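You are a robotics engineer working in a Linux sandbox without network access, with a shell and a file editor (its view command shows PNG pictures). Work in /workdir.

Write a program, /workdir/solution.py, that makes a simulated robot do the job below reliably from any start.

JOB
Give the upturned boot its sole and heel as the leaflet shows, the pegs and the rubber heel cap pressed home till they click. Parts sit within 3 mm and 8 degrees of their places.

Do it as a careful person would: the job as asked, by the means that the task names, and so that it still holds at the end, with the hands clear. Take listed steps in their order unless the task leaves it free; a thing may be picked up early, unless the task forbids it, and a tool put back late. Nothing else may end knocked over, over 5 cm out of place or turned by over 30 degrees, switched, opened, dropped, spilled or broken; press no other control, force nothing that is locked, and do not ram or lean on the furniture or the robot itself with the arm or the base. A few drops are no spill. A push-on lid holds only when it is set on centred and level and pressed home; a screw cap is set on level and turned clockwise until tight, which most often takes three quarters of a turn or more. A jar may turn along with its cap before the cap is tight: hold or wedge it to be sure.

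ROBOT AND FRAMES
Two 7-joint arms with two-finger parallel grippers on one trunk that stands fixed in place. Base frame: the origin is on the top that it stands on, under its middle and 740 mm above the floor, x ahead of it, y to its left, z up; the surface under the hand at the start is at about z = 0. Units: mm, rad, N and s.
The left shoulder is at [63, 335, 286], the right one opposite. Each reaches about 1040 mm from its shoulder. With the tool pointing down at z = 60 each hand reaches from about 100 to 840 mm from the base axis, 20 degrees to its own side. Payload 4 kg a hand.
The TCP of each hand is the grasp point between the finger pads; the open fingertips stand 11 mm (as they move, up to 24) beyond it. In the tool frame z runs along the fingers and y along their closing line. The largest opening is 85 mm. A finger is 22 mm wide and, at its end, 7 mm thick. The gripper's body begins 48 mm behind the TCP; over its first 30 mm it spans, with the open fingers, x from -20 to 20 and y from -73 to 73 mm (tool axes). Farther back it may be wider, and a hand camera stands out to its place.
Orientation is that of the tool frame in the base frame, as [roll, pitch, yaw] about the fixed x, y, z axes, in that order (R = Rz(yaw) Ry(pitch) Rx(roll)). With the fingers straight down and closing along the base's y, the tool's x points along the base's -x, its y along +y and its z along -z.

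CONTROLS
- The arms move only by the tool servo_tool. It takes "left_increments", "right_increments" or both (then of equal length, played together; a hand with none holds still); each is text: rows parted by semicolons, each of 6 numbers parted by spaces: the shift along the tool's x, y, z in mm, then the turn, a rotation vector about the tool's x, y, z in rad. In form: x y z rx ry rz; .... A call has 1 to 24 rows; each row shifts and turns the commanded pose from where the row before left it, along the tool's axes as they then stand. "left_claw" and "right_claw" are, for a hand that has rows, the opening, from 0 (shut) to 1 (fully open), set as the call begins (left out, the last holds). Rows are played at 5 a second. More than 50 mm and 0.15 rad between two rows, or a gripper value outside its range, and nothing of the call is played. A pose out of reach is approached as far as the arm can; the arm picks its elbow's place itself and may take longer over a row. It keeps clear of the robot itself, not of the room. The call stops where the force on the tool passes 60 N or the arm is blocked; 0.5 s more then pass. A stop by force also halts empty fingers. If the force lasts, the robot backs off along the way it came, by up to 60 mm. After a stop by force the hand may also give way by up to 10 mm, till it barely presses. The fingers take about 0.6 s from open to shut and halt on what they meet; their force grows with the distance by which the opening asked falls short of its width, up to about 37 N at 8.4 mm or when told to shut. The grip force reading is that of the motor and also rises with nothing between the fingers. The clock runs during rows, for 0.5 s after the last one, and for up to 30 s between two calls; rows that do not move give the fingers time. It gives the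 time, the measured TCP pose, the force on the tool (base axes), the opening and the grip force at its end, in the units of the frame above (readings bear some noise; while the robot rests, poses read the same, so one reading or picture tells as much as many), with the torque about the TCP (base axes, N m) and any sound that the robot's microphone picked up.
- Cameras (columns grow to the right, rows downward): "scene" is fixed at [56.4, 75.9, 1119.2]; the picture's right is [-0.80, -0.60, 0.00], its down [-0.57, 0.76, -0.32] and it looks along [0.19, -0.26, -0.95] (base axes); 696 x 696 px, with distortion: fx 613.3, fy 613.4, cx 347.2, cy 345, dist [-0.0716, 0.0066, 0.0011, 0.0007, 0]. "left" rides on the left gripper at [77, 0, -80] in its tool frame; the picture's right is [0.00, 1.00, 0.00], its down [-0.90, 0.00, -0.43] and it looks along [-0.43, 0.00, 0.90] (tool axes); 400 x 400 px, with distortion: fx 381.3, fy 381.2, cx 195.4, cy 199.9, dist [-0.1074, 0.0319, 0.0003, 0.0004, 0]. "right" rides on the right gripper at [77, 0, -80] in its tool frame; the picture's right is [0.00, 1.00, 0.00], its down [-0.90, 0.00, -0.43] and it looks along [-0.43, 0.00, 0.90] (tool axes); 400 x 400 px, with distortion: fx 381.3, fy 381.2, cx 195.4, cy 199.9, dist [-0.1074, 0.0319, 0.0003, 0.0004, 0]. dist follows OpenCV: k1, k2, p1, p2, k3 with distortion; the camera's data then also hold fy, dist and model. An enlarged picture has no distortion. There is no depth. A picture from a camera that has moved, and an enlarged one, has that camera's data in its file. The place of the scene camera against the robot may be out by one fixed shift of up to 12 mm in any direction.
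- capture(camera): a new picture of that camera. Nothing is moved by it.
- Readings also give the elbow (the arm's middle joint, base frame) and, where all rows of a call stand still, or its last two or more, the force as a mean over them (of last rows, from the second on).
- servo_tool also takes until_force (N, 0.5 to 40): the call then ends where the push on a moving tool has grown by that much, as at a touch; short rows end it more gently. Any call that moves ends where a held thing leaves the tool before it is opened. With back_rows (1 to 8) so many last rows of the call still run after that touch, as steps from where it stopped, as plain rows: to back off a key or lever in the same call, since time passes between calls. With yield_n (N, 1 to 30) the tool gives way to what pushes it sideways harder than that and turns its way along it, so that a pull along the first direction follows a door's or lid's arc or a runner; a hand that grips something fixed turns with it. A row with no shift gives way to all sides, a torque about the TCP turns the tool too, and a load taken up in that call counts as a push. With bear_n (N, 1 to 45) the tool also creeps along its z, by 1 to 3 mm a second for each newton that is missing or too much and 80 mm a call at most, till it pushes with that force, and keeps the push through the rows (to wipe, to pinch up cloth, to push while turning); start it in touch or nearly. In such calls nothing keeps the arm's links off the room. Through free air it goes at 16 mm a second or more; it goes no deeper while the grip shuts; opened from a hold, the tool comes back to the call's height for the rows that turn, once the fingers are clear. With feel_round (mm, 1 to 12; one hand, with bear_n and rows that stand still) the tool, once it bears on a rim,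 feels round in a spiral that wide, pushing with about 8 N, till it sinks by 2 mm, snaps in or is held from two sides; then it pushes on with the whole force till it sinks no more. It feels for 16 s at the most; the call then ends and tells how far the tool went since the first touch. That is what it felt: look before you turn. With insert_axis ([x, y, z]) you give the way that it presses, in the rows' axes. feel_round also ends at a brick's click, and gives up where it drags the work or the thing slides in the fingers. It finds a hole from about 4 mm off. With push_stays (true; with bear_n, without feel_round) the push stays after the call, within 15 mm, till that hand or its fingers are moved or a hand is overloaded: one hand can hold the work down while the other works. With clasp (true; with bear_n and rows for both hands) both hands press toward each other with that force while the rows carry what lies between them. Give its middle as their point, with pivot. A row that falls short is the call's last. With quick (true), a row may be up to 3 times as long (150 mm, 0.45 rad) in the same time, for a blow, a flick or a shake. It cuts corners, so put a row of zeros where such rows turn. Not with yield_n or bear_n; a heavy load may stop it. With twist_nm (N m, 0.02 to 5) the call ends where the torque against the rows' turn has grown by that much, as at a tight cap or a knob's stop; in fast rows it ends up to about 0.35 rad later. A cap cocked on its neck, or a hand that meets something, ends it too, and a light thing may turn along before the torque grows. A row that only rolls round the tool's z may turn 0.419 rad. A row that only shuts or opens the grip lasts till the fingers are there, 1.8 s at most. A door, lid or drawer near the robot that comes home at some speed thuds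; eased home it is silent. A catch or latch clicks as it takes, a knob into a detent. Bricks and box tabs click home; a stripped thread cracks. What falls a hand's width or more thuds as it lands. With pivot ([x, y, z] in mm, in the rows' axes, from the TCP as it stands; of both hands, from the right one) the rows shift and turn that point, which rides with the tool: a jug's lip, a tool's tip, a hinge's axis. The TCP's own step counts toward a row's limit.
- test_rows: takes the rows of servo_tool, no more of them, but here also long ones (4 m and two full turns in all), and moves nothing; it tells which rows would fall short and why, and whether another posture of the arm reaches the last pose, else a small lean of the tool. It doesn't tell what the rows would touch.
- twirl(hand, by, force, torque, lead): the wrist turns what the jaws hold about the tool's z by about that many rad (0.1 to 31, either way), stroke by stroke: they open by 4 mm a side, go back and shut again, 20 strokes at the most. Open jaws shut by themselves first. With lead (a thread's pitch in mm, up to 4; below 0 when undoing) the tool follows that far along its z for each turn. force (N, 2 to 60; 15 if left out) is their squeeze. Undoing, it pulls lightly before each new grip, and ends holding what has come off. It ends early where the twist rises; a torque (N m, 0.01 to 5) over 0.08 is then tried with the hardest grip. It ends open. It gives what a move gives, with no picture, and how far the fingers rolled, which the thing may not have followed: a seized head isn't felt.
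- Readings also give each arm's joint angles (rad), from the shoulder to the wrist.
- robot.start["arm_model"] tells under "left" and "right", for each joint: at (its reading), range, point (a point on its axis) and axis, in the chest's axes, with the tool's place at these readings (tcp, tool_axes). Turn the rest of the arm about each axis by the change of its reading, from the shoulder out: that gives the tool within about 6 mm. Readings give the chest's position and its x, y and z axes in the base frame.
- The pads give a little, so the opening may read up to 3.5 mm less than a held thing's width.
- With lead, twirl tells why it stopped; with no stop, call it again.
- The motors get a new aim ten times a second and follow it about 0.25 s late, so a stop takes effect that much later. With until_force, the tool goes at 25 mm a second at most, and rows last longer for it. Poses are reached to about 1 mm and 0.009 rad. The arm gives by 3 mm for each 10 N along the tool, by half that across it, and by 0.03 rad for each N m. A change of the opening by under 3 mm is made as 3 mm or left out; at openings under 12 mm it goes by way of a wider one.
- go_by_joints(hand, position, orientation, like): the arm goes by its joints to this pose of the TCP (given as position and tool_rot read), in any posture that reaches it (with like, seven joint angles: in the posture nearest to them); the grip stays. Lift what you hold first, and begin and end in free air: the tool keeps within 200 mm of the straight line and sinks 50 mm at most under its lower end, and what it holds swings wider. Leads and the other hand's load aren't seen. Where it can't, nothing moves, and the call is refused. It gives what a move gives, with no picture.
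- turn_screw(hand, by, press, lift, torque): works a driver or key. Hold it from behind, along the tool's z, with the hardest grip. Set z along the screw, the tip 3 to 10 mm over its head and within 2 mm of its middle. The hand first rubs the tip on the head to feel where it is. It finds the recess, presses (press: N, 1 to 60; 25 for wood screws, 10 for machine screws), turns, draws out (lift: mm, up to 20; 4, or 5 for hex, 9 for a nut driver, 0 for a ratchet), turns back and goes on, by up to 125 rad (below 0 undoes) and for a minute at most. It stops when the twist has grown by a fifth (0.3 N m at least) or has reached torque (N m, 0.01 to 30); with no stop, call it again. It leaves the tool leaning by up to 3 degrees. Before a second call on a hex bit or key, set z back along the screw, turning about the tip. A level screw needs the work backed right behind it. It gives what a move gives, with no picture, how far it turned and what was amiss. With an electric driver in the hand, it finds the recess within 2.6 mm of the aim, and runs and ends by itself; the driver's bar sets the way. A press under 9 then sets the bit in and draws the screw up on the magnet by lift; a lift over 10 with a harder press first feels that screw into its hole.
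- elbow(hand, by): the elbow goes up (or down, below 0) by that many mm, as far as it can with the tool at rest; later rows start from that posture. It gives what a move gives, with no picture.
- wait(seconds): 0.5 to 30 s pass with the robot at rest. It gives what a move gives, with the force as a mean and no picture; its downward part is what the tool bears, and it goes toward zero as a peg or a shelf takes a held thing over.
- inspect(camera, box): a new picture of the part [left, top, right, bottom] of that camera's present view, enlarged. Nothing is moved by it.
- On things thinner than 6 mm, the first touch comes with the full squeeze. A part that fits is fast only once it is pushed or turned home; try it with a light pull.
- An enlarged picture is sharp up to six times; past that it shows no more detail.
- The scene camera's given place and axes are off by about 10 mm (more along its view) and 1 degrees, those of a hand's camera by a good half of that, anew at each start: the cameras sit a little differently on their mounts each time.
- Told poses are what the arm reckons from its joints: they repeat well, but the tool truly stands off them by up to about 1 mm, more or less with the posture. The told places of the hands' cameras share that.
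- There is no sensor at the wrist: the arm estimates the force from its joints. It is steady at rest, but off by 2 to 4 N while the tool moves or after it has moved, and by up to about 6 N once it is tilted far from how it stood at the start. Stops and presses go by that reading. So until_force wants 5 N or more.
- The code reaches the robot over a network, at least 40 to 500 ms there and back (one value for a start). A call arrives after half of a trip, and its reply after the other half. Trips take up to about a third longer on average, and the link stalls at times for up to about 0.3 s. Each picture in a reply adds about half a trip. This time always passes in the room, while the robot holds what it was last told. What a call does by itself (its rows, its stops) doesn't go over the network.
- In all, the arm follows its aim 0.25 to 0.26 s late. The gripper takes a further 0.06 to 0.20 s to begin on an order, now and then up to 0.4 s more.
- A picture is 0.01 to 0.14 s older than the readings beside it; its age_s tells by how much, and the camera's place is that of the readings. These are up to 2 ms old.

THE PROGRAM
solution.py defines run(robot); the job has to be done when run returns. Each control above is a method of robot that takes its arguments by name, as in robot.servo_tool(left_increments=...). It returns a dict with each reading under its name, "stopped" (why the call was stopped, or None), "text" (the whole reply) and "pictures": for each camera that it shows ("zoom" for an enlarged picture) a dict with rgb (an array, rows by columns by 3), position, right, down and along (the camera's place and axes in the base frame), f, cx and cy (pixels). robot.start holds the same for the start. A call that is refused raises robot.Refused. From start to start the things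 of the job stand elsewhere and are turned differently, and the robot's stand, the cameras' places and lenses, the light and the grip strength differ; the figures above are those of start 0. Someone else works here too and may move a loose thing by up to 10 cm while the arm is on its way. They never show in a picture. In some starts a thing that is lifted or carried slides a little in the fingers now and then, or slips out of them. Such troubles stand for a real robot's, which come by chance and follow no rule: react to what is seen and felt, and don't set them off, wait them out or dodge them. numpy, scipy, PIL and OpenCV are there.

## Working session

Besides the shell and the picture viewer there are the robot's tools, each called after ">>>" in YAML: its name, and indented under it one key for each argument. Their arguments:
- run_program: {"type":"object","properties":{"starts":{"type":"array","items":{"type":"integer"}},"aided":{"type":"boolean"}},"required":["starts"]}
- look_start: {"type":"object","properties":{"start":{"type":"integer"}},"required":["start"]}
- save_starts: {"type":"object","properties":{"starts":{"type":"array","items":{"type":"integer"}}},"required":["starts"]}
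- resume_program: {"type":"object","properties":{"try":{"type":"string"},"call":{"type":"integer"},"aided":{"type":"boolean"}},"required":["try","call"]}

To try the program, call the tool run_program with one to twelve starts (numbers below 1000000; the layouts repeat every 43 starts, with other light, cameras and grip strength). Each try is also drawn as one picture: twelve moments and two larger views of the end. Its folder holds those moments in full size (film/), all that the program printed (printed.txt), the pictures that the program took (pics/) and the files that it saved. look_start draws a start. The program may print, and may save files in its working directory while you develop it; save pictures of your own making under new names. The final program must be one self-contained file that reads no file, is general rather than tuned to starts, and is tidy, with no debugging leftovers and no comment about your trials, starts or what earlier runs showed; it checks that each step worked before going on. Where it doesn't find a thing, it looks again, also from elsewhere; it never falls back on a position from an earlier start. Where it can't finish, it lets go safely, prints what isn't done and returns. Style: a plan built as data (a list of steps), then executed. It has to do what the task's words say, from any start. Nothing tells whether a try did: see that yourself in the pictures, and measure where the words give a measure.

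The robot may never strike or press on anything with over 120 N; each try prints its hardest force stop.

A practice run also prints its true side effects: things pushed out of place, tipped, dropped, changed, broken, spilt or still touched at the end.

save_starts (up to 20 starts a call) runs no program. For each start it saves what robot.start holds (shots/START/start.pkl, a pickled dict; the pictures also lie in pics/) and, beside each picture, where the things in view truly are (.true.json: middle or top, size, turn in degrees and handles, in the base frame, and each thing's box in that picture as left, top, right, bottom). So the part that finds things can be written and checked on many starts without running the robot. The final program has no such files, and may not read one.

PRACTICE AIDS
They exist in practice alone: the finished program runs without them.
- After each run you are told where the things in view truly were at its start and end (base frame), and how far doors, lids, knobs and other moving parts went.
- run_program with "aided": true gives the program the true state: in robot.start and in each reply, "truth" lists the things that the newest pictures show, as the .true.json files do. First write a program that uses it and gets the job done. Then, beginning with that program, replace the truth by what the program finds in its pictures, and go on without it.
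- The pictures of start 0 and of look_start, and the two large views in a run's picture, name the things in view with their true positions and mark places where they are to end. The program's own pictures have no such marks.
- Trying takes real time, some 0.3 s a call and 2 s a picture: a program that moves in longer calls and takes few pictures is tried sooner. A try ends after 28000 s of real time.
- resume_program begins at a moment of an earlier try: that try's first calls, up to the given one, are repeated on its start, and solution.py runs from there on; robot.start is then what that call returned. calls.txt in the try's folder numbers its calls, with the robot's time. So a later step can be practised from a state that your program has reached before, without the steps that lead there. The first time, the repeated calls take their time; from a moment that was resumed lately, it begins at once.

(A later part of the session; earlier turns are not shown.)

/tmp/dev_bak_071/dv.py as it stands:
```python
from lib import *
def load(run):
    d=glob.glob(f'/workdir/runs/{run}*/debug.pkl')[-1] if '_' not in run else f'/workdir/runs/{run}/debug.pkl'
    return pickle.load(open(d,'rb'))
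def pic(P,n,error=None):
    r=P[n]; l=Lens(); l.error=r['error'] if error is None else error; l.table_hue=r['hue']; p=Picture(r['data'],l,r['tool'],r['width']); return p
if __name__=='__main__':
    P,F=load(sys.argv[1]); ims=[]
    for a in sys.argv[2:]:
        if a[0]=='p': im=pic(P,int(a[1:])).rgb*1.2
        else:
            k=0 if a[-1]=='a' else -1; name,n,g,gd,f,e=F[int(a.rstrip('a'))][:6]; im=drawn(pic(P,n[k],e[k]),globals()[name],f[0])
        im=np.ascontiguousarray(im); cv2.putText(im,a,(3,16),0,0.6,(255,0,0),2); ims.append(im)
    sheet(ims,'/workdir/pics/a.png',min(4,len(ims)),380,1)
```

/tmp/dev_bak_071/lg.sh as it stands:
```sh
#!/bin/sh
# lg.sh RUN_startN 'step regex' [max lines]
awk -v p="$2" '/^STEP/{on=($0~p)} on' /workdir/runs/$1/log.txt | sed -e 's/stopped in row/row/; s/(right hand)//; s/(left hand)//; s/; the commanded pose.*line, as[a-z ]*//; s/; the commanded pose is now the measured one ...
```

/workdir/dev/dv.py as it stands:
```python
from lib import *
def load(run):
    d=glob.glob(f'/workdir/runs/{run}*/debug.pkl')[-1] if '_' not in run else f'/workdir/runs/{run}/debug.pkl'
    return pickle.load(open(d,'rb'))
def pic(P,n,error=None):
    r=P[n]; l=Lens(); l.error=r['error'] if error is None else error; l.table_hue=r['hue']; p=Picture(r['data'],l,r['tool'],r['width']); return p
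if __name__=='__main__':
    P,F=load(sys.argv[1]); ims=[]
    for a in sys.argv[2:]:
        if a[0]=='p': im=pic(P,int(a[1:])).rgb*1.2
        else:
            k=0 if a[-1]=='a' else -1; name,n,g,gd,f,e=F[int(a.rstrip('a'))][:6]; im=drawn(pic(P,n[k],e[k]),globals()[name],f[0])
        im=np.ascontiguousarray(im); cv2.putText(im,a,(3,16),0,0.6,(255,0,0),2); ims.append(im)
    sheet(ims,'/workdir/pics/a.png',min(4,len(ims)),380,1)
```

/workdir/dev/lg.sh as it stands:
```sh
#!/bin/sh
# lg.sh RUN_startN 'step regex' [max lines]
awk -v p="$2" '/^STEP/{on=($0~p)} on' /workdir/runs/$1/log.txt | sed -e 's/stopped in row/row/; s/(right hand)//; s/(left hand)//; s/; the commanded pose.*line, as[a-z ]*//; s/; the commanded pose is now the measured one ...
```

```bash
cd /workdir; cat dev/p4*.py; cat dev/x_debug.py; cat dev/x_exp.py; cat dev/lf.sh dev/dv2.py dev/off.py
```

```text
# -------------------------------------------------------------------------------------------------------------- room

CLUTTER = 42.0          # nothing loose on the table stands higher
ELBOW_ROOM = 110.0      # no wall is nearer to a shoulder
LEAFLET_WIDTH, LEAFLET_DEPTH, LEAFLET_HEIGHT = 420.0, 193.0, 265.0
PAPER = Colour(0.23, 0.08, 0.7, 0.09, 0.3)


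class Room:
    """The obstacles: the robot's own stand, the boot, the leaflet, and walls wherever no table top has been seen."""

    def __init__(self, shoulders):
        self.shoulders = np.array(shoulders)
        self.boot = self.leaflet = self.walls = None
        self.pegs = []
        self.table = self.paper_edge = np.empty((0, 2))
        self.space = None

    def note(self, picture):
        """Takes in where a picture shows bare table, and where white paper borders on it."""
        table = np.uint8(picture.table())
        if table.mean() > 0.04:
            sparse = np.zeros(table.shape, bool)
            sparse[::5, ::5] = True
            bare = cv2.erode(table, np.ones((5, 5))) > 0
            border = (cv2.dilate(np.uint8(bare), np.ones((15, 15))) > 0) & (picture.likeness(PAPER) > 0.5)
            self.table = np.vstack([self.table, picture.ground(bare & sparse)[:, :2]])
            self.paper_edge = np.vstack([self.paper_edge, picture.ground(border)[:, :2]])
        cells = np.uint8(np.histogram2d(*self.table.T, [np.arange(-900, 901, 10)] * 2)[0] > 0)
        self.space = 10 * cv2.distanceTransform(cv2.morphologyEx(cells, cv2.MORPH_CLOSE, np.ones((3, 3))), cv2.DIST_L2, 3)
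        if self.boot is not None:
            ahead = heading(self.boot) + np.pi / 2
            angles = ahead + np.arange(-20, 115, 5) * DEGREE
            normals = np.c_[np.cos(angles), np.sin(angles)]
            self.leaflet = self.find_leaflet(ahead) or self.leaflet
            offsets = np.maximum(np.sort(self.table @ normals.T, axis=0)[-8],
                                 (self.shoulders[:, :2] @ normals.T).max(0) + ELBOW_ROOM)
            if self.leaflet is not None:
                frame, right, left = self.leaflet
                back = apply(frame, (LEAFLET_DEPTH - 20, (right + left) / 2, 0))
                offsets = np.maximum(offsets, normals @ back[:2])
            self.walls = normals, offsets

    def find_leaflet(self, ahead):
        """The frame of the leaflet's lower edge, which is the first long white edge behind the boot, and its ends."""
        lines = []
        for yaw in ahead + np.arange(-25, 26) * DEGREE:
            frame = move(*self.boot[:2, 3], yaw=yaw)
            depth, side = ((self.paper_edge - frame[:2, 3]) @ frame[:2, :2]).T
            cells = np.histogram2d(depth, side, [np.arange(100, 480, 4), np.arange(-700, 500, 10)])[0] > 0
            runs = (cells[1:] | cells[:-1]).sum(1)
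            lines += [(101 + 4 * index, run, frame) for index, run in enumerate(runs) if run >= 13]
        if not lines:
            return None
        nearest = min(line[0] for line in lines)
        depth, _, frame = max((line for line in lines if line[0] < nearest + 110), key=lambda line: line[1])
        frame = frame @ move(x=depth)
        depth, side = ((self.paper_edge - frame[:2, 3]) @ frame[:2, :2]).T
        start, middle, end = np.percentile(side[np.abs(depth - 2) < 6], [3, 50, 97])
        depth, side = ((self.table - frame[:2, 3]) @ frame[:2, :2]).T
        beside = side[(depth > 25) & (depth < 70)]
        right = max(beside[beside < middle].max(initial=-np.inf), min(end - LEAFLET_WIDTH, start) - 10)
        left = min(beside[beside > middle].min(initial=np.inf), max(start + LEAFLET_WIDTH, end) + 10)
        return frame, min(right, left - LEAFLET_WIDTH), max(left, right + LEAFLET_WIDTH)

    def free_space(self, points):
        """How far the bare table reaches round the places under some points."""
        cells = np.clip((points[..., :2] + 900) // 10, 0, len(self.space) - 1).astype(int)
        return self.space[cells[..., 0], cells[..., 1]]

    def bears(self, points, overhang):
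        """Whether a loose thing can lie where these points are: on the table, a board or, with some overhang, the boot."""
        middle, lowest = points.mean(0), points[:, 2].min()
        if lowest < CLUTTER:
            table = cv2.convexHull(np.float32(np.vstack([self.table, self.shoulders[:, :2]])))
            return self.body_distance(middle[None])[0] > -10 and cv2.pointPolygonTest(table, tuple(middle[:2]), True) > -25
        over_boot = cv2.pointPolygonTest(np.float32(BOOT.outline), tuple(apply(inverse(self.boot), middle)[:2]), True)
        return over_boot > -overhang and lowest < SEAT_HEIGHT + PEG_TOP + 12

    def boot_distance(self, points):
        if self.boot is None:
            return points[:, 2] - 200
        local = apply(inverse(self.boot), points)
        distances = [box_distance(local, (-21, -51, -150), (140, 51, -132)),
                     box_distance(local, (-17, -32, -150), (80, 32, -1)),
                     box_distance(local, (60, -34, -45), (174, 35, 4))]
        distances += [rod_distance(local, (*hole, 0), (*hole, PEG_TOP - 2)) - PEG_RADIUS for hole in self.pegs]
        return np.min(distances, axis=0)

    def stack_distance(self, points):
        """How far points are from the room that a travelling arm leaves for the parts on the boot."""
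        if self.boot is None:
            return self.boot_distance(points)
        return box_distance(apply(inverse(self.boot), points), (-24, -42, -10), (183, 43, 30))

    def leaflet_distance(self, points):
        if self.leaflet is None:
            return points[:, 2] - LEAFLET_HEIGHT - 10
        frame, right, left = self.leaflet
        x, y, z = apply(inverse(frame), points).T
        face = (z * LEAFLET_DEPTH - x * LEAFLET_HEIGHT) / np.hypot(LEAFLET_DEPTH, LEAFLET_HEIGHT)
        return np.max([face, z - LEAFLET_HEIGHT, right - y, y - left], axis=0) - 10

    def body_distance(self, points):
        """How far points are from the boot and from the robot's own stand."""
        distances = [rod_distance(points, (0, 0, 0), (0, 0, 70)) - 55,
                     box_distance(points, (-120, -42, 80), (62, 42, 135)),
                     rod_distance(points, (0, 0, 100), (-60, 0, 1100)) - 40]
        distances += [rod_distance(points, shoulder * [1, 1, 0], shoulder) - 76 for shoulder in self.shoulders]
        return np.min(distances + [self.boot_distance(points)] * (self.boot is not None), axis=0)

    def distance(self, points):
        """How far points are from the nearest obstacle."""
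        distances = [self.body_distance(points), self.boot_distance(points), self.leaflet_distance(points)]
        if self.walls is not None:
            normals, offsets = self.walls
            distances.append((offsets - points[:, :2] @ normals.T).min(1))
        return np.min(distances, axis=0)


# -------------------------------------------------------------------------------------------------------------- arms

FULL_OPENING = 85.0
CRUISE = 270.0          # height of the TCP on longer ways
Stop = namedtuple("Stop", "tool angles")


class Trouble(Exception):
    """Something did not go as meant; the step in hand has to start over."""


class Refusal(Trouble):
    """The robot did not move."""


class Linkage:
    """The joints of one arm."""

    def __init__(self, model, chest):
        self.zero, (self.low, self.high) = np.array(model["at"]), np.array(model["range"]).T
        self.points, self.axes = np.array(model["point"]) + chest, unit(model["axis"])
        self.tool = pose(Rotation.from_matrix(np.transpose(model["tool_axes"])).as_matrix(), model["tcp"] + chest)
        self.shoulder = np.r_[self.points[0, :2], self.points[1, 2]]

    def forward(self, angles):
        """The tool's pose, and a point on and the axis of each joint."""
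        rotation, shift = np.eye(3), np.zeros(3)
        points, axes = np.empty((7, 3)), np.empty((7, 3))
        for i in range(7):
            points[i], axes[i] = rotation @ self.points[i] + shift, rotation @ self.axes[i]
            rotation = turn(axes[i] * (angles[i] - self.zero[i])) @ rotation
            shift = points[i] - rotation @ self.points[i]
        return pose(rotation, shift) @ self.tool, points, axes

    def solve(self, target):
        """Joint angles that reach a pose with the elbow up and some room left in every joint, or None."""
        wrist = target[:3, 3] - 360 * target[:3, 2] - self.shoulder
        angles = np.array([np.sign(self.axes[0, 2]) * np.arctan2(wrist[1], wrist[0]), 0.6, 0, 1.7, 0, 0.84, 0])
        tool, _, axes = self.forward(angles)
        angles[6] = np.arctan2(np.cross(tool[:3, 0], target[:3, 0]) @ axes[6], tool[:3, 0] @ target[:3, 0])
        spare = np.array([0.1, 0.1, 0.1, 0.06, 0.1, 0.08, 0.2])
        low, high, pull = self.low + spare, self.high - spare, np.array([0, 0, 1e-3, 0, 3e-4, 0, 0])
        low[3] = 0.25
        for _ in range(40):
            angles = np.clip(angles, low, high)
            tool, points, axes = self.forward(angles)
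            error = np.r_[(target[:3, 3] - tool[:3, 3]) / 300, cv2.Rodrigues(target[:3, :3] @ tool[:3, :3].T)[0][:, 0]]
            slopes = np.c_[np.cross(axes, tool[:3, 3] - points) / 300, axes].T
            stiffness, drive = slopes.T @ slopes + np.diag(pull + 2e-4), slopes.T @ error - pull * angles
            step = np.linalg.solve(stiffness, drive)
            free = ~((angles <= low) & (step < 0) | (angles >= high) & (step > 0))
            step[:] = 0
            step[free] = np.linalg.solve(stiffness[np.ix_(free, free)], drive[free])
            if np.abs(step).max() < 1e-3:
                break
            angles = angles + step * min(1, 0.4 / np.abs(step).max())
        return np.clip(angles, low, high) if length(error) < 0.006 else None


def hand_balls(width):
    """Balls (x, y, z, radius) that fill a hand at an opening: the ends of its pads, its fingers, then its body."""
    half, tip = width / 2, fingertip(width)
    balls = [(x, side * (half + 4), tip - 4, 4) for x in (-7, 0, 7) for side in (1, -1)]
    for side in (1, -1):
        balls += [(x, side * (half + 7), tip - back, 7) for x in (-5, 5) for back in (13, 24)]
        balls += [(0, side * (half + 13), tip - 40, 17), (0, side * (32 + half / 2), -62, 21)]
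    balls += [(0, 0, -72, 26), (0, 0, -112, 42), (0, 0, -160, 44), (0, 0, -210, 45), (0, 0, -260, 48)]
    balls += [(83, 0, -95, 24), (52, 0, -110, 20), (58, 25, -153, 27), (58, -25, -153, 27), (-42, 0, -97, 27)]
    return np.array(balls, float)


PAD_BALLS, FINGER_BALLS = 6, 18
NO_BALLS = np.empty((0, 4))


def placed(frame, balls):
    return np.c_[apply(frame, balls[:, :3]), balls[:, 3]]


class Arm:
    """One arm with its hand and camera."""

    def __init__(self, robot, name):
        self.robot, self.name, self.lens = robot, name, Lens()
        self.linkage = Linkage(robot.start["arm_model"][name], np.array(robot.start["chest position"]))
        self.room = self.other = None
        self.read(robot.start)
        self.aim = self.tool
        self.clicked = False            # whether something was heard to snap in, and not to pop out again
        self.load = NO_BALLS            # balls that fill what the hand carries
        self.barred = []                # joint angles that the arm has failed to reach
        self.balks = 0                  # how often it has lately found no way
        self.chance = np.random.default_rng(0)
        self.first_view = Picture(robot.start["pictures"][name], self.lens, self.tool, self.width)
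        self.told_mount = inverse(self.tool) @ self.first_view.told        # it differs a little from picture to picture

    def read(self, reply):
        def reading(key):
            return np.array(reply[f"{self.name}_{key}"])

        self.tool = pose(Rotation.from_euler("xyz", reading("tool_rot")).as_matrix(), reading("position"))
        self.angles, self.width, self.grip_force = reading("joint angles"), float(reading("width")), reading("grip_force")

    @property
    def mount(self):
        return self.told_mount @ self.lens.error

    def balls(self, angles, width, tool=None, loaded=True):
        """Balls that fill the hand, its load and the arm."""
        reckoned, joints, _ = self.linkage.forward(angles)
        links = np.vstack([np.linspace(joints[1], joints[3], 8)[3:], np.linspace(joints[3], joints[5], 7)[1:],
                           [(2 * joints[5] + joints[6]) / 3]])
        hand = placed(reckoned if tool is None else tool, np.vstack([hand_balls(width), self.load[:len(self.load) * loaded]]))
        return np.vstack([hand, np.c_[links, np.full(len(links), 56)]])

    def gaps(self, balls, floor=CLUTTER, alone=False):
        """The gaps between each ball and the room, a level floor and, unless alone, the other arm."""
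        gaps = [self.room.distance(balls[:, :3]), balls[:, 2] - floor]
        if not alone:
            other = self.other.balls(self.other.angles, self.other.width)
            gaps.append((length(balls[:, None, :3] - other[:, :3]) - other[:, 3] - 20).min(1))
        return gaps - balls[:, 3]

    def travel_gaps(self, angles):
        balls = self.balls(angles, self.width)
        return np.vstack([self.gaps(balls), self.room.stack_distance(balls[:, :3]) - balls[:, 3]])

    def solve(self, target):
        angles = self.linkage.solve(target)
        return None if angles is None or any(np.abs(angles - other).max() < 0.15 for other in self.barred) else angles

    def posture(self, target, margin=12):
        """Joint angles for a pose in free air, or None."""
        angles = self.solve(target)
        width = self.width if len(self.load) else FULL_OPENING
        return angles if angles is not None and self.gaps(self.balls(angles, width)).min() > margin else None

    def way_clear(self, start, end, least):
        """Whether the arm keeps some gaps while its joints go straight from one posture to another."""
        postures = np.linspace(start, end, int(np.abs(end - start)[:6].sum() / 0.06 + abs(end - start)[6] / 0.2) + 3)
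        way = np.array([self.linkage.forward(angles)[0][:3, 3] for angles in postures])
        if rod_distance(way, way[0], way[-1] + 1e-3).max() > 180 or way[:, 2].min() < min(way[[0, -1], 2]) - 40:
            return False
        return abs(end[0] - start[0]) < 1.7 and all(np.all(self.travel_gaps(angles) > least)
                                                    for offset in (2, 0, 1, 3) for angles in postures[offset::4])

    def route(self, target):
        """Stops by which the arm gets to a target without touching anything, or None.

        Ways grow from both ends, first straight up and then at random, until two of them can be joined.
        """
        ends = Stop(self.aim, self.angles), Stop(target, self.solve(target))
        if ends[1].angles is None:
            return None
        least = np.minimum(np.minimum(*[self.travel_gaps(end.angles) for end in ends]) - 3, 10)
        if self.way_clear(self.angles, ends[1].angles, least):
< truncated lines 279-297 >
... **arguments):
        try:
            reply = getattr(self.robot, control)(**arguments)
        except self.robot.Refused as refusal:
            raise Refusal(f"the {self.name} arm refused a move: {refusal}") from None
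        self.read(reply)
        heard = str(reply.get("heard"))
        self.clicked = "snap" in heard or self.clicked and "pop" not in heard
        return reply

    def swing(self, stop):
        """Goes to a stop by the joints. Tells whether the robot agreed to."""
        try:
            reply = self.call("go_by_joints", hand=self.name, position=stop.tool[:3, 3].tolist(),
                              orientation=roll_pitch_yaw(stop.tool).tolist(), like=stop.angles.tolist())
        except Refusal:
            return False
        self.aim = self.tool if reply["stopped"] else stop.tool
        if reply["stopped"]:
            raise Trouble(f"the {self.name} arm was stopped on its way: {reply['stopped']}")
        return True

    def reach(self, target):
        """Goes to a pose round the obstacles. Tells whether a way was found.

        A swing that is refused is made in short ones, or else in straight moves.
        """
        route = self.route(target)
        for stop in route or ():
            if not self.swing(stop):
                self.barred.append(stop.angles)
                postures = np.linspace(self.angles, stop.angles, int(np.abs(stop.angles - self.angles).max() / 0.4) + 2)
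                for hop in [Stop(self.linkage.forward(angles)[0], angles) for angles in postures[1:-1]] + [stop]:
                    if not self.swing(hop):
                        self.glide(hop.tool)
                    if np.abs(self.angles - hop.angles).max() > 0.4:
                        raise Trouble(f"the {self.name} arm took another posture than was planned")
                self.barred.pop()
        return route is not None

    def travel(self, target):
        if not any(self.reach(target) for _ in range(5)):
            self.balks += 1
            raise Trouble(f"the {self.name} arm has no free way")

    def line(self, target, step=15.0, rest=0, opening=None, **options):
        """Moves the tool straight to a pose, then rests for some rows. Gives the reply."""
        start, way = self.aim, gap(self.aim, target)
        count = int(np.ceil(max(min(length(way[:3]) / step, 24 - rest), length(way[3:]) / 0.1) - 1e-6))
        poses = [start @ nudge(way * i / count) for i in range(count)] + [target] * (1 + max(rest, count == 0))
        rows = [" ".join(f"{value:.5f}" for value in gap(*pair)) for pair in zip(poses, poses[1:])]
        options[f"{self.name}_increments"] = ";".join(rows)
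        if opening is not None:
            options[f"{self.name}_claw"] = min(opening / FULL_OPENING, 1.0)
        reply = self.call("servo_tool", **options)
        self.aim = self.tool if reply["stopped"] else target
        if "now lies on" in str(reply["stopped"]) and count:
            self.aim = start @ nudge(way * (gap(start, self.tool)[:3] @ way[:3]) / (way[:3] @ way[:3]))
        return reply

    def glide(self, target, step=15.0, **options):
        """A straight move that must meet nothing. Where it ends off its target, the rest is made up once."""
        for tolerance in (2, 5):
            reply = self.line(target, step, **options)
            if reply["stopped"]:
                raise Trouble(f"the {self.name} hand was stopped on its way: {reply['stopped']}")
            if length(gap(self.tool, target)[:3]) < tolerance:
                return
            self.aim = self.tool
        self.barred.append(self.angles)
        raise Trouble(f"the {self.name} hand did not get where it was sent")

    def open(self, width):
        return self.line(self.aim, opening=width, rest=4)

    def look(self, points=None):
        """A picture by the hand's camera: the whole view, or enlarged round some points."""
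        data = None
        if points is not None:
            edge, local = len(self.first_view.rgb), apply(inverse(self.tool @ self.mount), points)
            pixels = np.clip(local[:, :2] / np.maximum(local[:, 2:], 1) * self.first_view.focal + self.first_view.centre, 0, edge)
            side = int(max(np.ptp(pixels, axis=0).max() + 16, edge / 6))
            if side < 0.85 * edge:
                corner = np.clip((pixels.min(0) + pixels.max(0) - side) / 2, 0, edge - side).astype(int)
                data = self.robot.inspect(camera=self.name, box=np.r_[corner, corner + side].tolist())["pictures"]["zoom"]
        data = data or self.robot.capture(camera=self.name)["pictures"][self.name]
        self.told_mount = inverse(self.tool) @ camera_pose(data)
        screens = self.other.balls(self.other.angles, self.other.width), self.room.body_distance
        return Picture(data, self.lens, self.tool, self.width, *screens)

    def viewpoint(self, point, distance, yaw, pitch):
        """The tool's pose from which the camera looks at a point."""
        rotation = downward(yaw, pitch)[:3, :3]
        return pose(rotation, point - rotation @ apply(self.mount, distance * UP))

    def sees(self, tool, point):
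        eye = (tool @ self.mount)[:3, 3]
        return self.room.distance(np.linspace(point, eye, 20)[3:]).min() > -5

    def view(self, point, distance, pitches=(20, 0, 40, -20, 55), unlike=UP, margin=12):
        """Takes the camera to the handiest place from which it has a point in view, and not along a given line of
        sight. Tells whether there is one."""
        choices = []
        for (rank, pitch), yaw in product(enumerate(pitches), heading(self.aim) + np.arange(12) * np.pi / 6):
            tool = self.viewpoint(point, distance, yaw, pitch * DEGREE)
            new = (tool @ self.mount)[:3, 2] @ unlike < np.cos(28 * DEGREE)
            angles = self.posture(tool, margin) if new and self.sees(tool, point) else None
            if angles is not None:
                choices.append((np.abs(angles - self.angles).max() + 0.3 * abs(angles[6]) + 1.5 * rank, tool))
        for _, tool in sorted(choices, key=first)[:6]:
            if self.reach(tool):
                if self.width < FULL_OPENING - 5:
                    self.open(FULL_OPENING)
                return True
        return False


# ---- development harness
import warnings as _w; _w.simplefilter('ignore')
import pickle as _pk, time as _time, traceback as _tb, builtins as _bi
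np.set_printoptions(linewidth=200, suppress=True, precision=2)
_log=open('log.txt','w'); _state={'t':0,'calls':0}; _sum=[]
def log(*a): _bi.print(*a,file=_log); _log.flush()
_msgs={}
def print(*a):
    log('>>>',*a); m=' '.join(map(str,a)).replace('fitting the ','').replace('was stopped on its way: stopped','stop').replace('the held thing left the tool','LEFT').replace(' (right hand)','').replace(' (left hand)','')
    if 'returned False' not in m: _msgs.setdefault(m[:64] if 'File' not in m else m[-300:],[]).append(int(_state['t']))
def show(T): return '(%.2f %.2f %.2f | %.2f %.2f %.2f)'%(*T[:3,3],*np.degrees(Rotation.from_matrix(T[:3,:3]).as_euler('xyz')))
_NAME={id(v):k for k,v in list(globals().items()) if isinstance(v,(Plate,Peg))}
_pics=[]; _fits=[]; _rooms=[]
_pinit=Picture.__init__
def _init(self,data,lens,tool=None,width=None,*a,**k):
    _pinit(self,data,lens,tool,width,*a,**k); self.n=len(_pics)
    _pics.append(dict(data=data,tool=tool,width=width,error=lens.error.copy(),hue=lens.table_hue.copy()))
Picture.__init__=_init
_fit=fit
def fit(shape,picture,guess,guess_doubt,*a,**k):
    f=_fit(shape,picture,guess,guess_doubt,*a,**k)
    _fits.append((_NAME.get(id(shape)),[p.n for p in picture],guess,guess_doubt,tuple(f),[p.lens.error.copy() for p in picture],a[0] if a else 4))
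    g=gap(guess@move(*shape.middle),f.pose@move(*shape.middle))
    log('   fit%d %s p%s %s sup %.2f moved %s'%(len(_fits)-1,_NAME.get(id(shape)),[p.n for p in picture],show(f.pose),f.support,g*[1,1,1,57.3,57.3,57.3]))
    return f
_call=Arm.call
def _c(self,control,**a):
    try: r=_call(self,control,**a)
    except Refusal as e:
        print('refused'); log('  REFUSED',e,show(self.tool),self.angles,{k:np.round(v,2) for k,v in a.items() if k in ('position','orientation','like')}); raise
    self._last=(control,a,r); _state['t']=r['t']; _state['calls']+=1; return r
Arm.call=_c
def _wrap(name):
    f=getattr(Arm,name)
    def g(self,target,*a,**k):
        try: return f(self,target,*a,**k)
        finally:
            if hasattr(self,'_last'):
                c,aa,r=self._last; e=gap(target,self.tool)
                extra=' '.join(l for l in r['text'].split('\n') if not l.startswith(('left_','right_','left joints','right joints','chest','t:','stopped')))
                log('  %s %s t%.0f #%d %s err %s w%.1f/%.0f F%s %s %s %s'%(self.name[0],name,r['t'],_state['calls']+len(_pics)-2,target[:3,3].round(1),e*[1,1,1,57.3,57.3,57.3],self.width,r[self.name+'_grip_force'],np.round(r[self.name+'_ft_force']),{a:(round(float(b),1) if np.isscalar(b) else '') for a,b in k.items() if a!='rest'} or '',(r['stopped'] or '')[:150],extra))
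    setattr(Arm,name,g)
_wrap('line'); _wrap('reach')
_route=Arm.route
def _ro(self,target):
    t=_time.time(); r=_route(self,target)
    if r is None or len(r)>3 or _time.time()-t>2: log('   route',self.name,r and len(r),'cpu %.1f'%(_time.time()-t))
    if r is None: _pk.dump((dict(vars(self.room)),{a.name:(a.aim,a.angles,a.width,a.load) for a in (self,self.other)},self.name,target),open('noroute%d.pkl'%min(len(_rooms),3),'wb')); _rooms.append(0)
    return r
Arm.route=_ro
def _dumpstate(b,name):
    st=dict(call=_state['calls']+len(_pics)-2+_state.get('offset',0),room=dict(vars(b.room)),boots=b.boots,active=b.active.name,unseen=b.unseen,
        overviews=[(_pics[p.n]['data'],'left' if p.lens is b.left.lens else 'right',p.tool,p.width,p.clear.astype(np.float16)) for p in b.overviews],
        arms={n:dict(aim=a.aim,barred=a.barred,lens=dict(vars(a.lens))) for n,a in b.arms.items()})
    _states[name]=st; return st['call']
_states={}
_finit=Fitter.__init__
def _fi(self,bench,step):
    log('STEP',step.name,'call',_dumpstate(bench,step.name)); _finit(self,bench,step)
Fitter.__init__=_fi
def _fa(_f):
    def g(self):
        r=_f(self)
        if not r: print(self.step.name+': attempt returned False')
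        return r
    return g
PLAN=[s._replace(work=_fa(s.work)) for s in PLAN]
_fin=Fitter.feel_in
def _fe(self,seat):
    p=_fin(self,seat); d=(p-seat)[:2,3]; log('  depth %.1f'%(seat[2,3]+self.step.entry-(self.arm.tool@self.held)[2,3]))
    if length(d)>0: print(self.step.name+': probe %s'%d.round(1))
    return p
Fitter.feel_in=_fe
_cg=Fitter.choose_grip
def _cgw(self):
    t=_time.time(); out=_cg(self); out and log('  grip',out[0].name,show(out[1].tool),'pitch',out[1].pitch,'cost %.1f'%out[1].cost,'side',self.found.side,'cpu %.1f'%(_time.time()-t)); return out
Fitter.choose_grip=_cgw
for _n in ('set_down','press','drag_out'):
    def _w(self,_f=getattr(Fitter,_n),_n=_n):
        print(self.step.name+': '+_n); return _f(self)
    setattr(Fitter,_n,_w)
_se=Fitter.settle
def _sew(self):
    r=_se(self)
    if self.step.rim: print(self.step.name+': settle %s'%r)
    return r
Fitter.settle=_sew
class _Proxy:
    def __init__(s,robot,start): s._r=robot; s.start=start
    def __getattr__(s,k): return getattr(s._r,k)
def restore(robot,run,name):
    states,start=_pk.load(open(f'/workdir/runs/{run}/states.pkl','rb')); st=states[name]
    b=Bench(_Proxy(robot,start)); vars(b.room).update(st['room']); b.boots=st['boots']; b.active=b.arms[st['active']]; b.unseen=st['unseen']
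    for n,a in b.arms.items():
        if n+'_position' in robot.start: a.read(robot.start)
        a.aim=st['arms'][n]['aim']; a.barred=st['arms'][n]['barred']; vars(a.lens).update(st['arms'][n]['lens'])
    for data,n,tool,width,clear in st['overviews']:
        p=Picture(data,b.arms[n].lens,tool,width); p.clear=np.float32(clear); b.overviews.append(p)
    for a in b.arms.values(): a.call('wait',seconds=0.5)
    _state['start']=start
    return b,PLAN[[s.name for s in PLAN].index(name):]
def auto(robot,*runs):
    best=[]
    for run in runs:
        states,start=_pk.load(open(f'/workdir/runs/{run}/states.pkl','rb'))
        for name,st in states.items():
            best.append((sum(length(np.array(robot.start[n+'_position'])-st['arms'][n]['aim'][:3,3]) for n in ('left','right') if n+'_position' in robot.start),run,name))
    d,run,name=min(best); _bi.print(run,name,round(d,1))
    return restore(robot,run,name)
ATTEMPTS=12
def _tr(f):
    def g(*a):
        try: return f(*a)
        except (ValueError,IndexError,cv2.error): print('EXC '+_tb.format_exc()[-500:]); raise
    return g
_persist=persist
def persist(name,attempt,*a): return _persist(name,_tr(attempt),*a)
_run=globals().get('experiment',run)
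def run(robot):
    t=_time.time()
    try: _run(robot)
    except Exception: print(_tb.format_exc()[-700:])
    _pk.dump((_pics,_fits),open('debug.pkl','wb')); _pk.dump((_states,_state.get('start',dict(robot.start))),open('states.pkl','wb')); _bi.print(' | '.join('%s @%d%s'%(m,ts[0],'x%d'%len(ts) if len(ts)>1 else '') for m,ts in _msgs.items()))


def experiment(robot):
    b,plan=restore(robot,RUN,'steel shank')
    for a in b.arms.values(): a.aim=a.tool
    f=Fitter(b,plan[0]); f.arm=min(b.arms.values(),key=lambda a:length(a.tool[:3,3]-b.room.boot[:3,3]))
    b.room.shoulders=np.array(b.room.shoulders)
    print(f.check(), f.settle())
RUN='108_start291'
#!/bin/sh
# lf.sh RUN 'step' from to : condensed log
/workdir/dev/lg.sh $1 "$2" 2000 220 | sed -E 's/err \[[^]]*\]//; s/moved.*//; s/stopped (in row [0-9]+)? ?:/STOP/' | grep -v "opening.: 85\| route " | awk '/ fit/{n++; last=$0; next} {if(n)print "  [" n "]" last; n=0; print}' | sed -E "s/\{'opening': ([0-9.]+)\}/o\1/; s/ +/ /g" | cut -c1-120 | sed -n "${3:-1},${4:-80}p"
from dv import *
# dv2.py run:fit run:pN ...  (brightened)
ims=[]; cache={}
for a in sys.argv[1:]:
    run,k=a.split(':'); P,F=cache.setdefault(run,None) or load(run); cache[run]=(P,F)
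    if k[0]=='p': im=pic(P,int(k[1:])).rgb*1.2
    else:
        name,n,g,gd,f,e=F[int(k)][:6]; p=pic(P,n[-1],e[-1]); p.rgb=255*(p.rgb/255)**0.6; im=drawn(p,globals()[name or 'OUTSOLE'],f[0])
    im=np.ascontiguousarray(im); cv2.putText(im,a[4:],(3,16),0,0.5,(255,0,0),1); ims.append(im)
sheet(ims,'/workdir/pics/a.png',min(4,len(ims)),380,1)
from dv import *
class Fake:
    class Refused(Exception): pass
    def __init__(s,start): s.start=start
def bench_at(run,name):
    states,start=pickle.load(open(f'/workdir/runs/{run}/states.pkl','rb')); st=states[name]
    b=Bench(Fake(start)); vars(b.room).update(st['room']); b.boots=st['boots']; b.active=b.arms[st['active']]; b.unseen=st['unseen']
    for n,a in b.arms.items():
        a.aim=a.tool=st['arms'][n]['aim']; vars(a.lens).update(st['arms'][n]['lens']); s=a.linkage.solve(a.aim); a.angles=a.angles if s is None else s
    return b
def put(a,tool,width=None):
    a.aim=a.tool=tool; a.angles=a.linkage.solve(tool); a.width=width or a.width
```

```bash
cd /workdir; ls runs | tail -30; dev/lf.sh 115_start291 'peg 3' 1 110
```

```text
108_start213
108_start214
108_start215
108_start216
108_start217
108_start265
108_start291
109_start291
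110_start291
111_start291
112_start291
113_start291
114_start291
115_start218
115_start219
115_start220
115_start221
115_start223
115_start224
115_start225
115_start226
115_start248
115_start291
115_start308
115_start334
116_start248
117_start248
118_start248
119_start248
120_start291
STEP peg 3 call 89
 l reach t209 #91 [ 161. -108.1 186.9] w14.8/0 F[ 1. -0. -1.] head pan, tilt: [0.265, 1.201]
 [2] fit22 PEG_BLOCK p[26] (166.64 -128.64 -0.49 | 0.11 0.07 136.22) sup 0.99 
 grip left (-0.00 -0.00 38.60 | 180.00 0.00 150.00) pitch 0 cost 0.0 side 1 cpu 1.4
 l line t215 #95 [ 161. -108.1 186.9] w14.8/0 F[ 1. -0. -0.] o15.0 head pan, tilt: [0.265, 1.201]
 l reach t218 #96 [ 195.6 -156.1 87.2] w14.8/0 F[ 0. 0. -2.] head pan, tilt: [0.265, 1.201]
 [1] fit23 PEG p[27] (195.81 -156.43 3.49 | 0.20 0.00 136.22) sup 1.00 
 l line t219 #98 [ 196. -156.3 66.1] w14.8/0 F[ 0. 0. -1.] u15 head pan, tilt: [0.265, 1.201]
 l line t221 #99 [ 195.9 -156.3 42.1] w14.8/0 F[-1. 1. -0.] u8 head pan, tilt: [0.265, 1.201]
 l line t223 #100 [ 195.9 -156.3 42.1] w5.9/37 F[-0. -0. -0.] o0.0 head pan, tilt: [0.265, 1.201]
 l line t225 #101 [ 195.9 -156.3 87.1] w0.0/14 F[ 0. 0. -2.] head pan, tilt: [0.265, 1.201]
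 l line t226 #102 [ 195.9 -156.3 87.1] w4.0/0 F[ 0. 0. -2.] o3.5 head pan, tilt: [0.265, 1.201]
 [3] fit26 PEG p[28] (195.95 -156.38 48.44 | 0.21 -0.02 136.20) sup 0.00 
 l reach t233 #106 [ 64.2 100.3 201.3] w4.0/0 F[0. 0. 0.] head pan, tilt: [0.265, 1.201]
 [3] fit29 PEG p[29] (63.89 100.67 162.80 | 0.05 0.11 150.01) sup 0.00 
>>> peg 3: it was not seen in the hand
>>> peg 3: press
 l reach t236 #109 [ 68.2 102.4 214.6] w4.0/0 F[ 2. -0. -2.] head pan, tilt: [0.265, 1.201]
 l reach t242 #112 [ 64. 105.4 214.6] w85.1/0 F[-0. 1. -1.] head pan, tilt: [0.265, 1.201]
 [14] fit43 PEG p[30, 31] (63.82 100.20 134.64 | -2.42 -1.28 -45.01) sup 0.02 
 l reach t245 #114 [126.1 50.9 269. ] w85.1/0 F[ 1. 2. -2.] head pan, tilt: [0.265, 1.201]
 [2] fit45 PEG p[33] (92.45 89.65 149.03 | -178.60 85.51 -37.70) sup 0.69 
 l reach t254 #117 [105.1 110. 242. ] w85.1/0 F[ 0. 0. -1.] head pan, tilt: [0.265, 1.201]
 [15] fit60 PEG p[33, 34] (100.71 93.53 152.68 | 3.83 79.83 171.58) sup 0.13 
 grip left (-20.10 -0.00 29.25 | -0.00 90.00 0.00) pitch 0 cost 0.0 side 1 cpu 1.8
 l line t259 #119 [105.1 110. 242. ] w15.1/0 F[ 0. 0. -1.] o15.0 head pan, tilt: [0.265, 1.201]
 l reach t268 #120 [ 65.8 111.2 211.6] w15.1/0 F[ 1. -0. -0.] head pan, tilt: [0.265, 1.201]
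 [1] fit61 PEG p[33, 35] (90.16 91.37 145.37 | -177.39 86.67 -37.20) sup 0.36 
>>> peg 3: it does not lie where it was seen
>>> peg 3: press
 l reach t271 #122 [ 67.7 103.9 214.4] w15.1/0 F[-0. -2. -1.] head pan, tilt: [0.265, 1.201]
 l reach t276 #125 [ 62.7 105. 214.2] w85.1/0 F[ 0. 0. -2.] head pan, tilt: [0.265, 1.201]
 [14] fit75 PEG p[36, 37] (62.88 99.90 135.20 | -13.35 3.76 -45.46) sup 0.10 
 l reach t282 #127 [ 88.4 87.7 262.7] w85.1/0 F[ 1. 0. -1.] head pan, tilt: [0.265, 1.201]
 [2] fit77 PEG p[38] (76.09 54.70 140.33 | 179.08 88.90 -69.42) sup 0.29 
 l reach t282 #128 [-151.6 232.7 186.5] w85.1/0 F[ 1. 0. -1.] head pan, tilt: [0.265, 1.201]
 l reach t282 #128 [-166.3 209. 183.1] w85.1/0 F[ 1. 0. -1.] head pan, tilt: [0.265, 1.201]
 l reach t282 #128 [-146.2 213.3 183.1] w85.1/0 F[ 1. 0. -1.] head pan, tilt: [0.265, 1.201]
 l reach t310 #130 [-161.3 228.4 186.5] w85.1/0 F[-0. -0. -2.] head pan, tilt: [0.265, 1.201]
 [1] fit78 PEG_BLOCK p[39] (-123.49 284.87 -0.01 | 0.01 0.00 152.02) sup 0.53 
 l reach t310 #131 [ 181. -114.9 186.6] w85.1/0 F[-0. -0. -2.] head pan, tilt: [0.265, 1.201]
 l reach t310 #131 [ 185.5 -124.2 186.6] w85.1/0 F[-0. -0. -2.] head pan, tilt: [0.265, 1.201]
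 l reach t310 #131 [ 172.3 -109.1 186.6] w85.1/0 F[-0. -0. -2.] head pan, tilt: [0.265, 1.201]
 l reach t310 #131 [ 184.8 -134.6 186.6] w85.1/0 F[-0. -0. -2.] head pan, tilt: [0.265, 1.201]
 l reach t310 #131 [ 179.1 -143.2 186.6] w85.1/0 F[-0. -0. -2.] head pan, tilt: [0.265, 1.201]
 l reach t310 #131 [ 169.7 -147.8 186.6] w85.1/0 F[-0. -0. -2.] head pan, tilt: [0.265, 1.201]
 r reach t343 #134 [ 177.6 -145.1 169.9] w85.1/0 F[2. 0. 0.] head pan, tilt: [0.265, 1.201]
 [2] fit80 PEG_BLOCK p[41] (166.86 -128.08 -0.52 | -0.07 -1.28 136.24) sup 0.98 
 grip right (-0.02 0.06 40.14 | 180.00 10.00 -75.00) pitch -10 cost 0.0 side 1 cpu 1.8
 l reach t310 #136 [320.9 260. 330. ] w85.1/0 F[-0. -0. -2.] head pan, tilt: [0.265, 1.201]
 l reach t310 #136 [234. 283.3 310. ] w85.1/0 F[-0. -0. -2.] head pan, tilt: [0.265, 1.201]
 l reach t310 #136 [406.5 129.9 400. ] w85.1/0 F[-0. -0. -2.] head pan, tilt: [0.265, 1.201]
 l reach t378 #140 [293.9 194.9 330. ] w85.1/0 F[ 2. -1. -0.] head pan, tilt: [0.265, 1.201]
 r line t380 #141 [ 177.6 -145.1 169.9] w14.8/0 F[ 2. -0. 0.] o15.0 head pan, tilt: [0.265, 1.201]
 r reach t386 #142 [ 200.8 -150.4 87.1] w14.8/0 F[-1. -1. -0.] head pan, tilt: [0.265, 1.201]
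 [1] fit81 PEG p[42] (195.69 -156.41 2.80 | -0.21 -1.20 136.24) sup 0.15 
>>> peg 3: it does not lie where it was seen
>>> peg 3: press
 l reach t388 #144 [320.9 260. 330. ] w85.1/0 F[ 1. -0. -2.] head pan, tilt: [0.265, 1.201]
 r reach t394 #147 [ 62.3 93.3 199.2] w14.8/0 F[ 1. -0. 1.] head pan, tilt: [0.265, 1.201]
 r reach t399 #150 [ 57.2 98.8 199.2] w85.1/0 F[ 0. 0. -1.] head pan, tilt: [0.265, 1.201]
 [14] fit95 PEG p[43, 44] (64.47 100.38 134.27 | -3.79 -0.84 -45.04) sup 0.18 
 r reach t407 #154 [ 173.3 -145.6 116. ] w85.1/0 F[-1. -1. 0.] head pan, tilt: [0.265, 1.201]
 [4] fit99 PEG p[46] (205.64 -164.49 16.13 | -5.07 -0.58 36.04) sup 0.79 
 r reach t414 #157 [ 229.3 -178. 109.8] w85.1/0 F[ 1. -2. 1.] head pan, tilt: [0.265, 1.201]
 [15] fit114 PEG p[46, 47] (205.96 -165.03 21.84 | -12.86 -1.46 36.28) sup 0.07 
 grip left (0.00 -0.00 38.60 | 180.00 0.00 -120.00) pitch 0 cost 0.0 side 1 cpu 1.8
 r reach t420 #159 [ 389.2 -520.1 660. ] w85.1/0 F[ 1. 1. -2.] head pan, tilt: [0.265, 1.201]
 l line t422 #160 [320.9 260. 330. ] w15.1/0 F[ 1. -0. -2.] o15.0 head pan, tilt: [0.265, 1.201]
 l reach t426 #161 [ 200.6 -159. 99.4] w15.1/0 F[-1. 0. -1.] head pan, tilt: [0.265, 1.201]
 [1] fit115 PEG p[46, 48] (207.50 -165.40 16.62 | -8.76 -0.68 36.04) sup 0.22 
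>>> peg 3: it does not lie where it was seen
>>> peg 3: press
 l reach t430 #164 [ 67.6 103.4 214.6] w15.1/0 F[ 1. -1. -1.] head pan, tilt: [0.265, 1.201]
 l reach t436 #167 [ 63.8 105.5 214.4] w85.1/0 F[ 2. 0. -1.] head pan, tilt: [0.265, 1.201]
 [14] fit129 PEG p[49, 50] (63.67 100.06 134.74 | -3.18 -0.06 -45.04) sup 0.12 
 l reach t440 #170 [ 160.1 -110.5 187. ] w85.1/0 F[ 1. 0. -1.] head pan, tilt: [0.265, 1.201]
 [2] fit131 PEG_BLOCK p[52] (166.46 -128.56 -0.40 | -0.12 0.24 136.20) sup 0.99 
 grip left (-0.00 -0.00 38.60 | 180.00 0.00 180.00) pitch 0 cost 0.0 side 1 cpu 0.6
 l line t444 #173 [ 160.1 -110.5 187. ] w14.8/0 F[ 1. 0. -1.] o15.0 head pan, tilt: [0.265, 1.201]
 l reach t445 #174 [ 194.9 -156.1 87.4] w14.8/0 F[ 0. -0. -2.] head pan, tilt: [0.265, 1.201]
 [1] fit132 PEG p[53] (195.73 -157.02 3.45 | 0.12 0.02 136.20) sup 0.10 
>>> peg 3: it does not lie where it was seen
>>> peg 3: press
 l reach t450 #178 [ 69. 101.3 214.6] w14.8/0 F[-0. 2. -2.] head pan, tilt: [0.265, 1.201]
 l reach t456 #181 [ 65.2 105.1 214.5] w85.1/0 F[ 1. 2. -2.] head pan, tilt: [0.265, 1.201]
 [14] fit146 PEG p[54, 55] (63.80 100.51 134.73 | -0.47 1.53 -45.05) sup 0.14 
 l reach t461 #184 [ 165. -107.9 186.9] w85.1/0 F[ 1. -1. -0.] head pan, tilt: [0.265, 1.201]
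 [2] fit148 PEG_BLOCK p[57] (166.50 -128.63 -0.45 | -0.07 0.29 136.26) sup 0.99 
 grip left (0.00 -0.00 38.60 | 180.00 0.00 -150.00) pitch 0 cost 0.0 side 1 cpu 0.4
 l line t464 #187 [ 165. -107.9 186.9] w14.8/0 F[ 1. -1. -0.] o15.0 head pan, tilt: [0.265, 1.201]
 l reach t468 #188 [ 195. -156.1 87.4] w14.8/0 F[-0. -0. -2.] head pan, tilt: [0.265, 1.201]
 [1] fit149 PEG p[58] (194.87 -155.84 3.98 | -0.67 0.15 136.26) sup 0.05 
>>> peg 3: it does not lie where it was seen
>>> peg 3: press
 l reach t472 #191 [ 67.7 103.4 214.3] w14.8/0 F[ 0. -2. -3.] head pan, tilt: [0.265, 1.201]
 l reach t478 #194 [ 62.9 105. 214.4] w85.1/0 F[ 0. 0. -2.] head pan, tilt: [0.265, 1.201]
 [14] fit163 PEG p[59, 60] (62.66 99.99 135.30 | -13.05 5.45 -45.65) sup 0.12 
 l reach t485 #197 [ 165.2 -109.5 187.1] w85.1/0 F[ 0. 1. -0.] head pan, tilt: [0.265, 1.201]
 [2] fit165 PEG_BLOCK p[62] (166.76 -128.59 -0.43 | -0.01 0.30 136.25) sup 0.99 
 grip left (-0.00 0.00 38.60 | 180.00 0.00 75.00) pitch 0 cost 0.0 side 1 cpu 0.3
 l line t488 #200 [ 165.2 -109.5 187.1] w15.7/0 F[-1. 0. -1.] o15.0 head pan, tilt: [0.265, 1.201]
 l reach t493 #201 [ 195.3 -155.9 87.4] w15.7/0 F[ 2. -0. -1.] head pan, tilt: [0.265, 1.201]
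 [1] fit166 PEG p[63] (198.02 -155.21 4.68 | 0.42 0.03 136.24) sup 0.12 
>>> peg 3: it does not lie where it was seen
>>> peg 3: press
 l reach t500 #204 [ 67.6 102.9 214.5] w15.7/0 F[ 0. -1. -2.] head pan, tilt: [0.265, 1.201]
 l reach t506 #207 [ 64.1 105.5 214.1] w85.1/0 F[ 2. -1. -1.] head pan, tilt: [0.265, 1.201]
 [14] fit180 PEG p[64, 65] (64.31 100.30 134.60 | 1.99 -3.32 -45.10) sup 0.02 
 l reach t511 #210 [ 160.3 -109.2 186.9] w85.1/0 F[-1. 0. -1.] head pan, tilt: [0.265, 1.201]
```

```bash
cd /workdir/dev; python3 dv2.py 115_start291:p40 115_start291:p41 115_start291:p42 115_start291:p43 115_start291:p44 115_start291:p46 115_start291:p47 115_start291:p48
```

```text
(no output)
```

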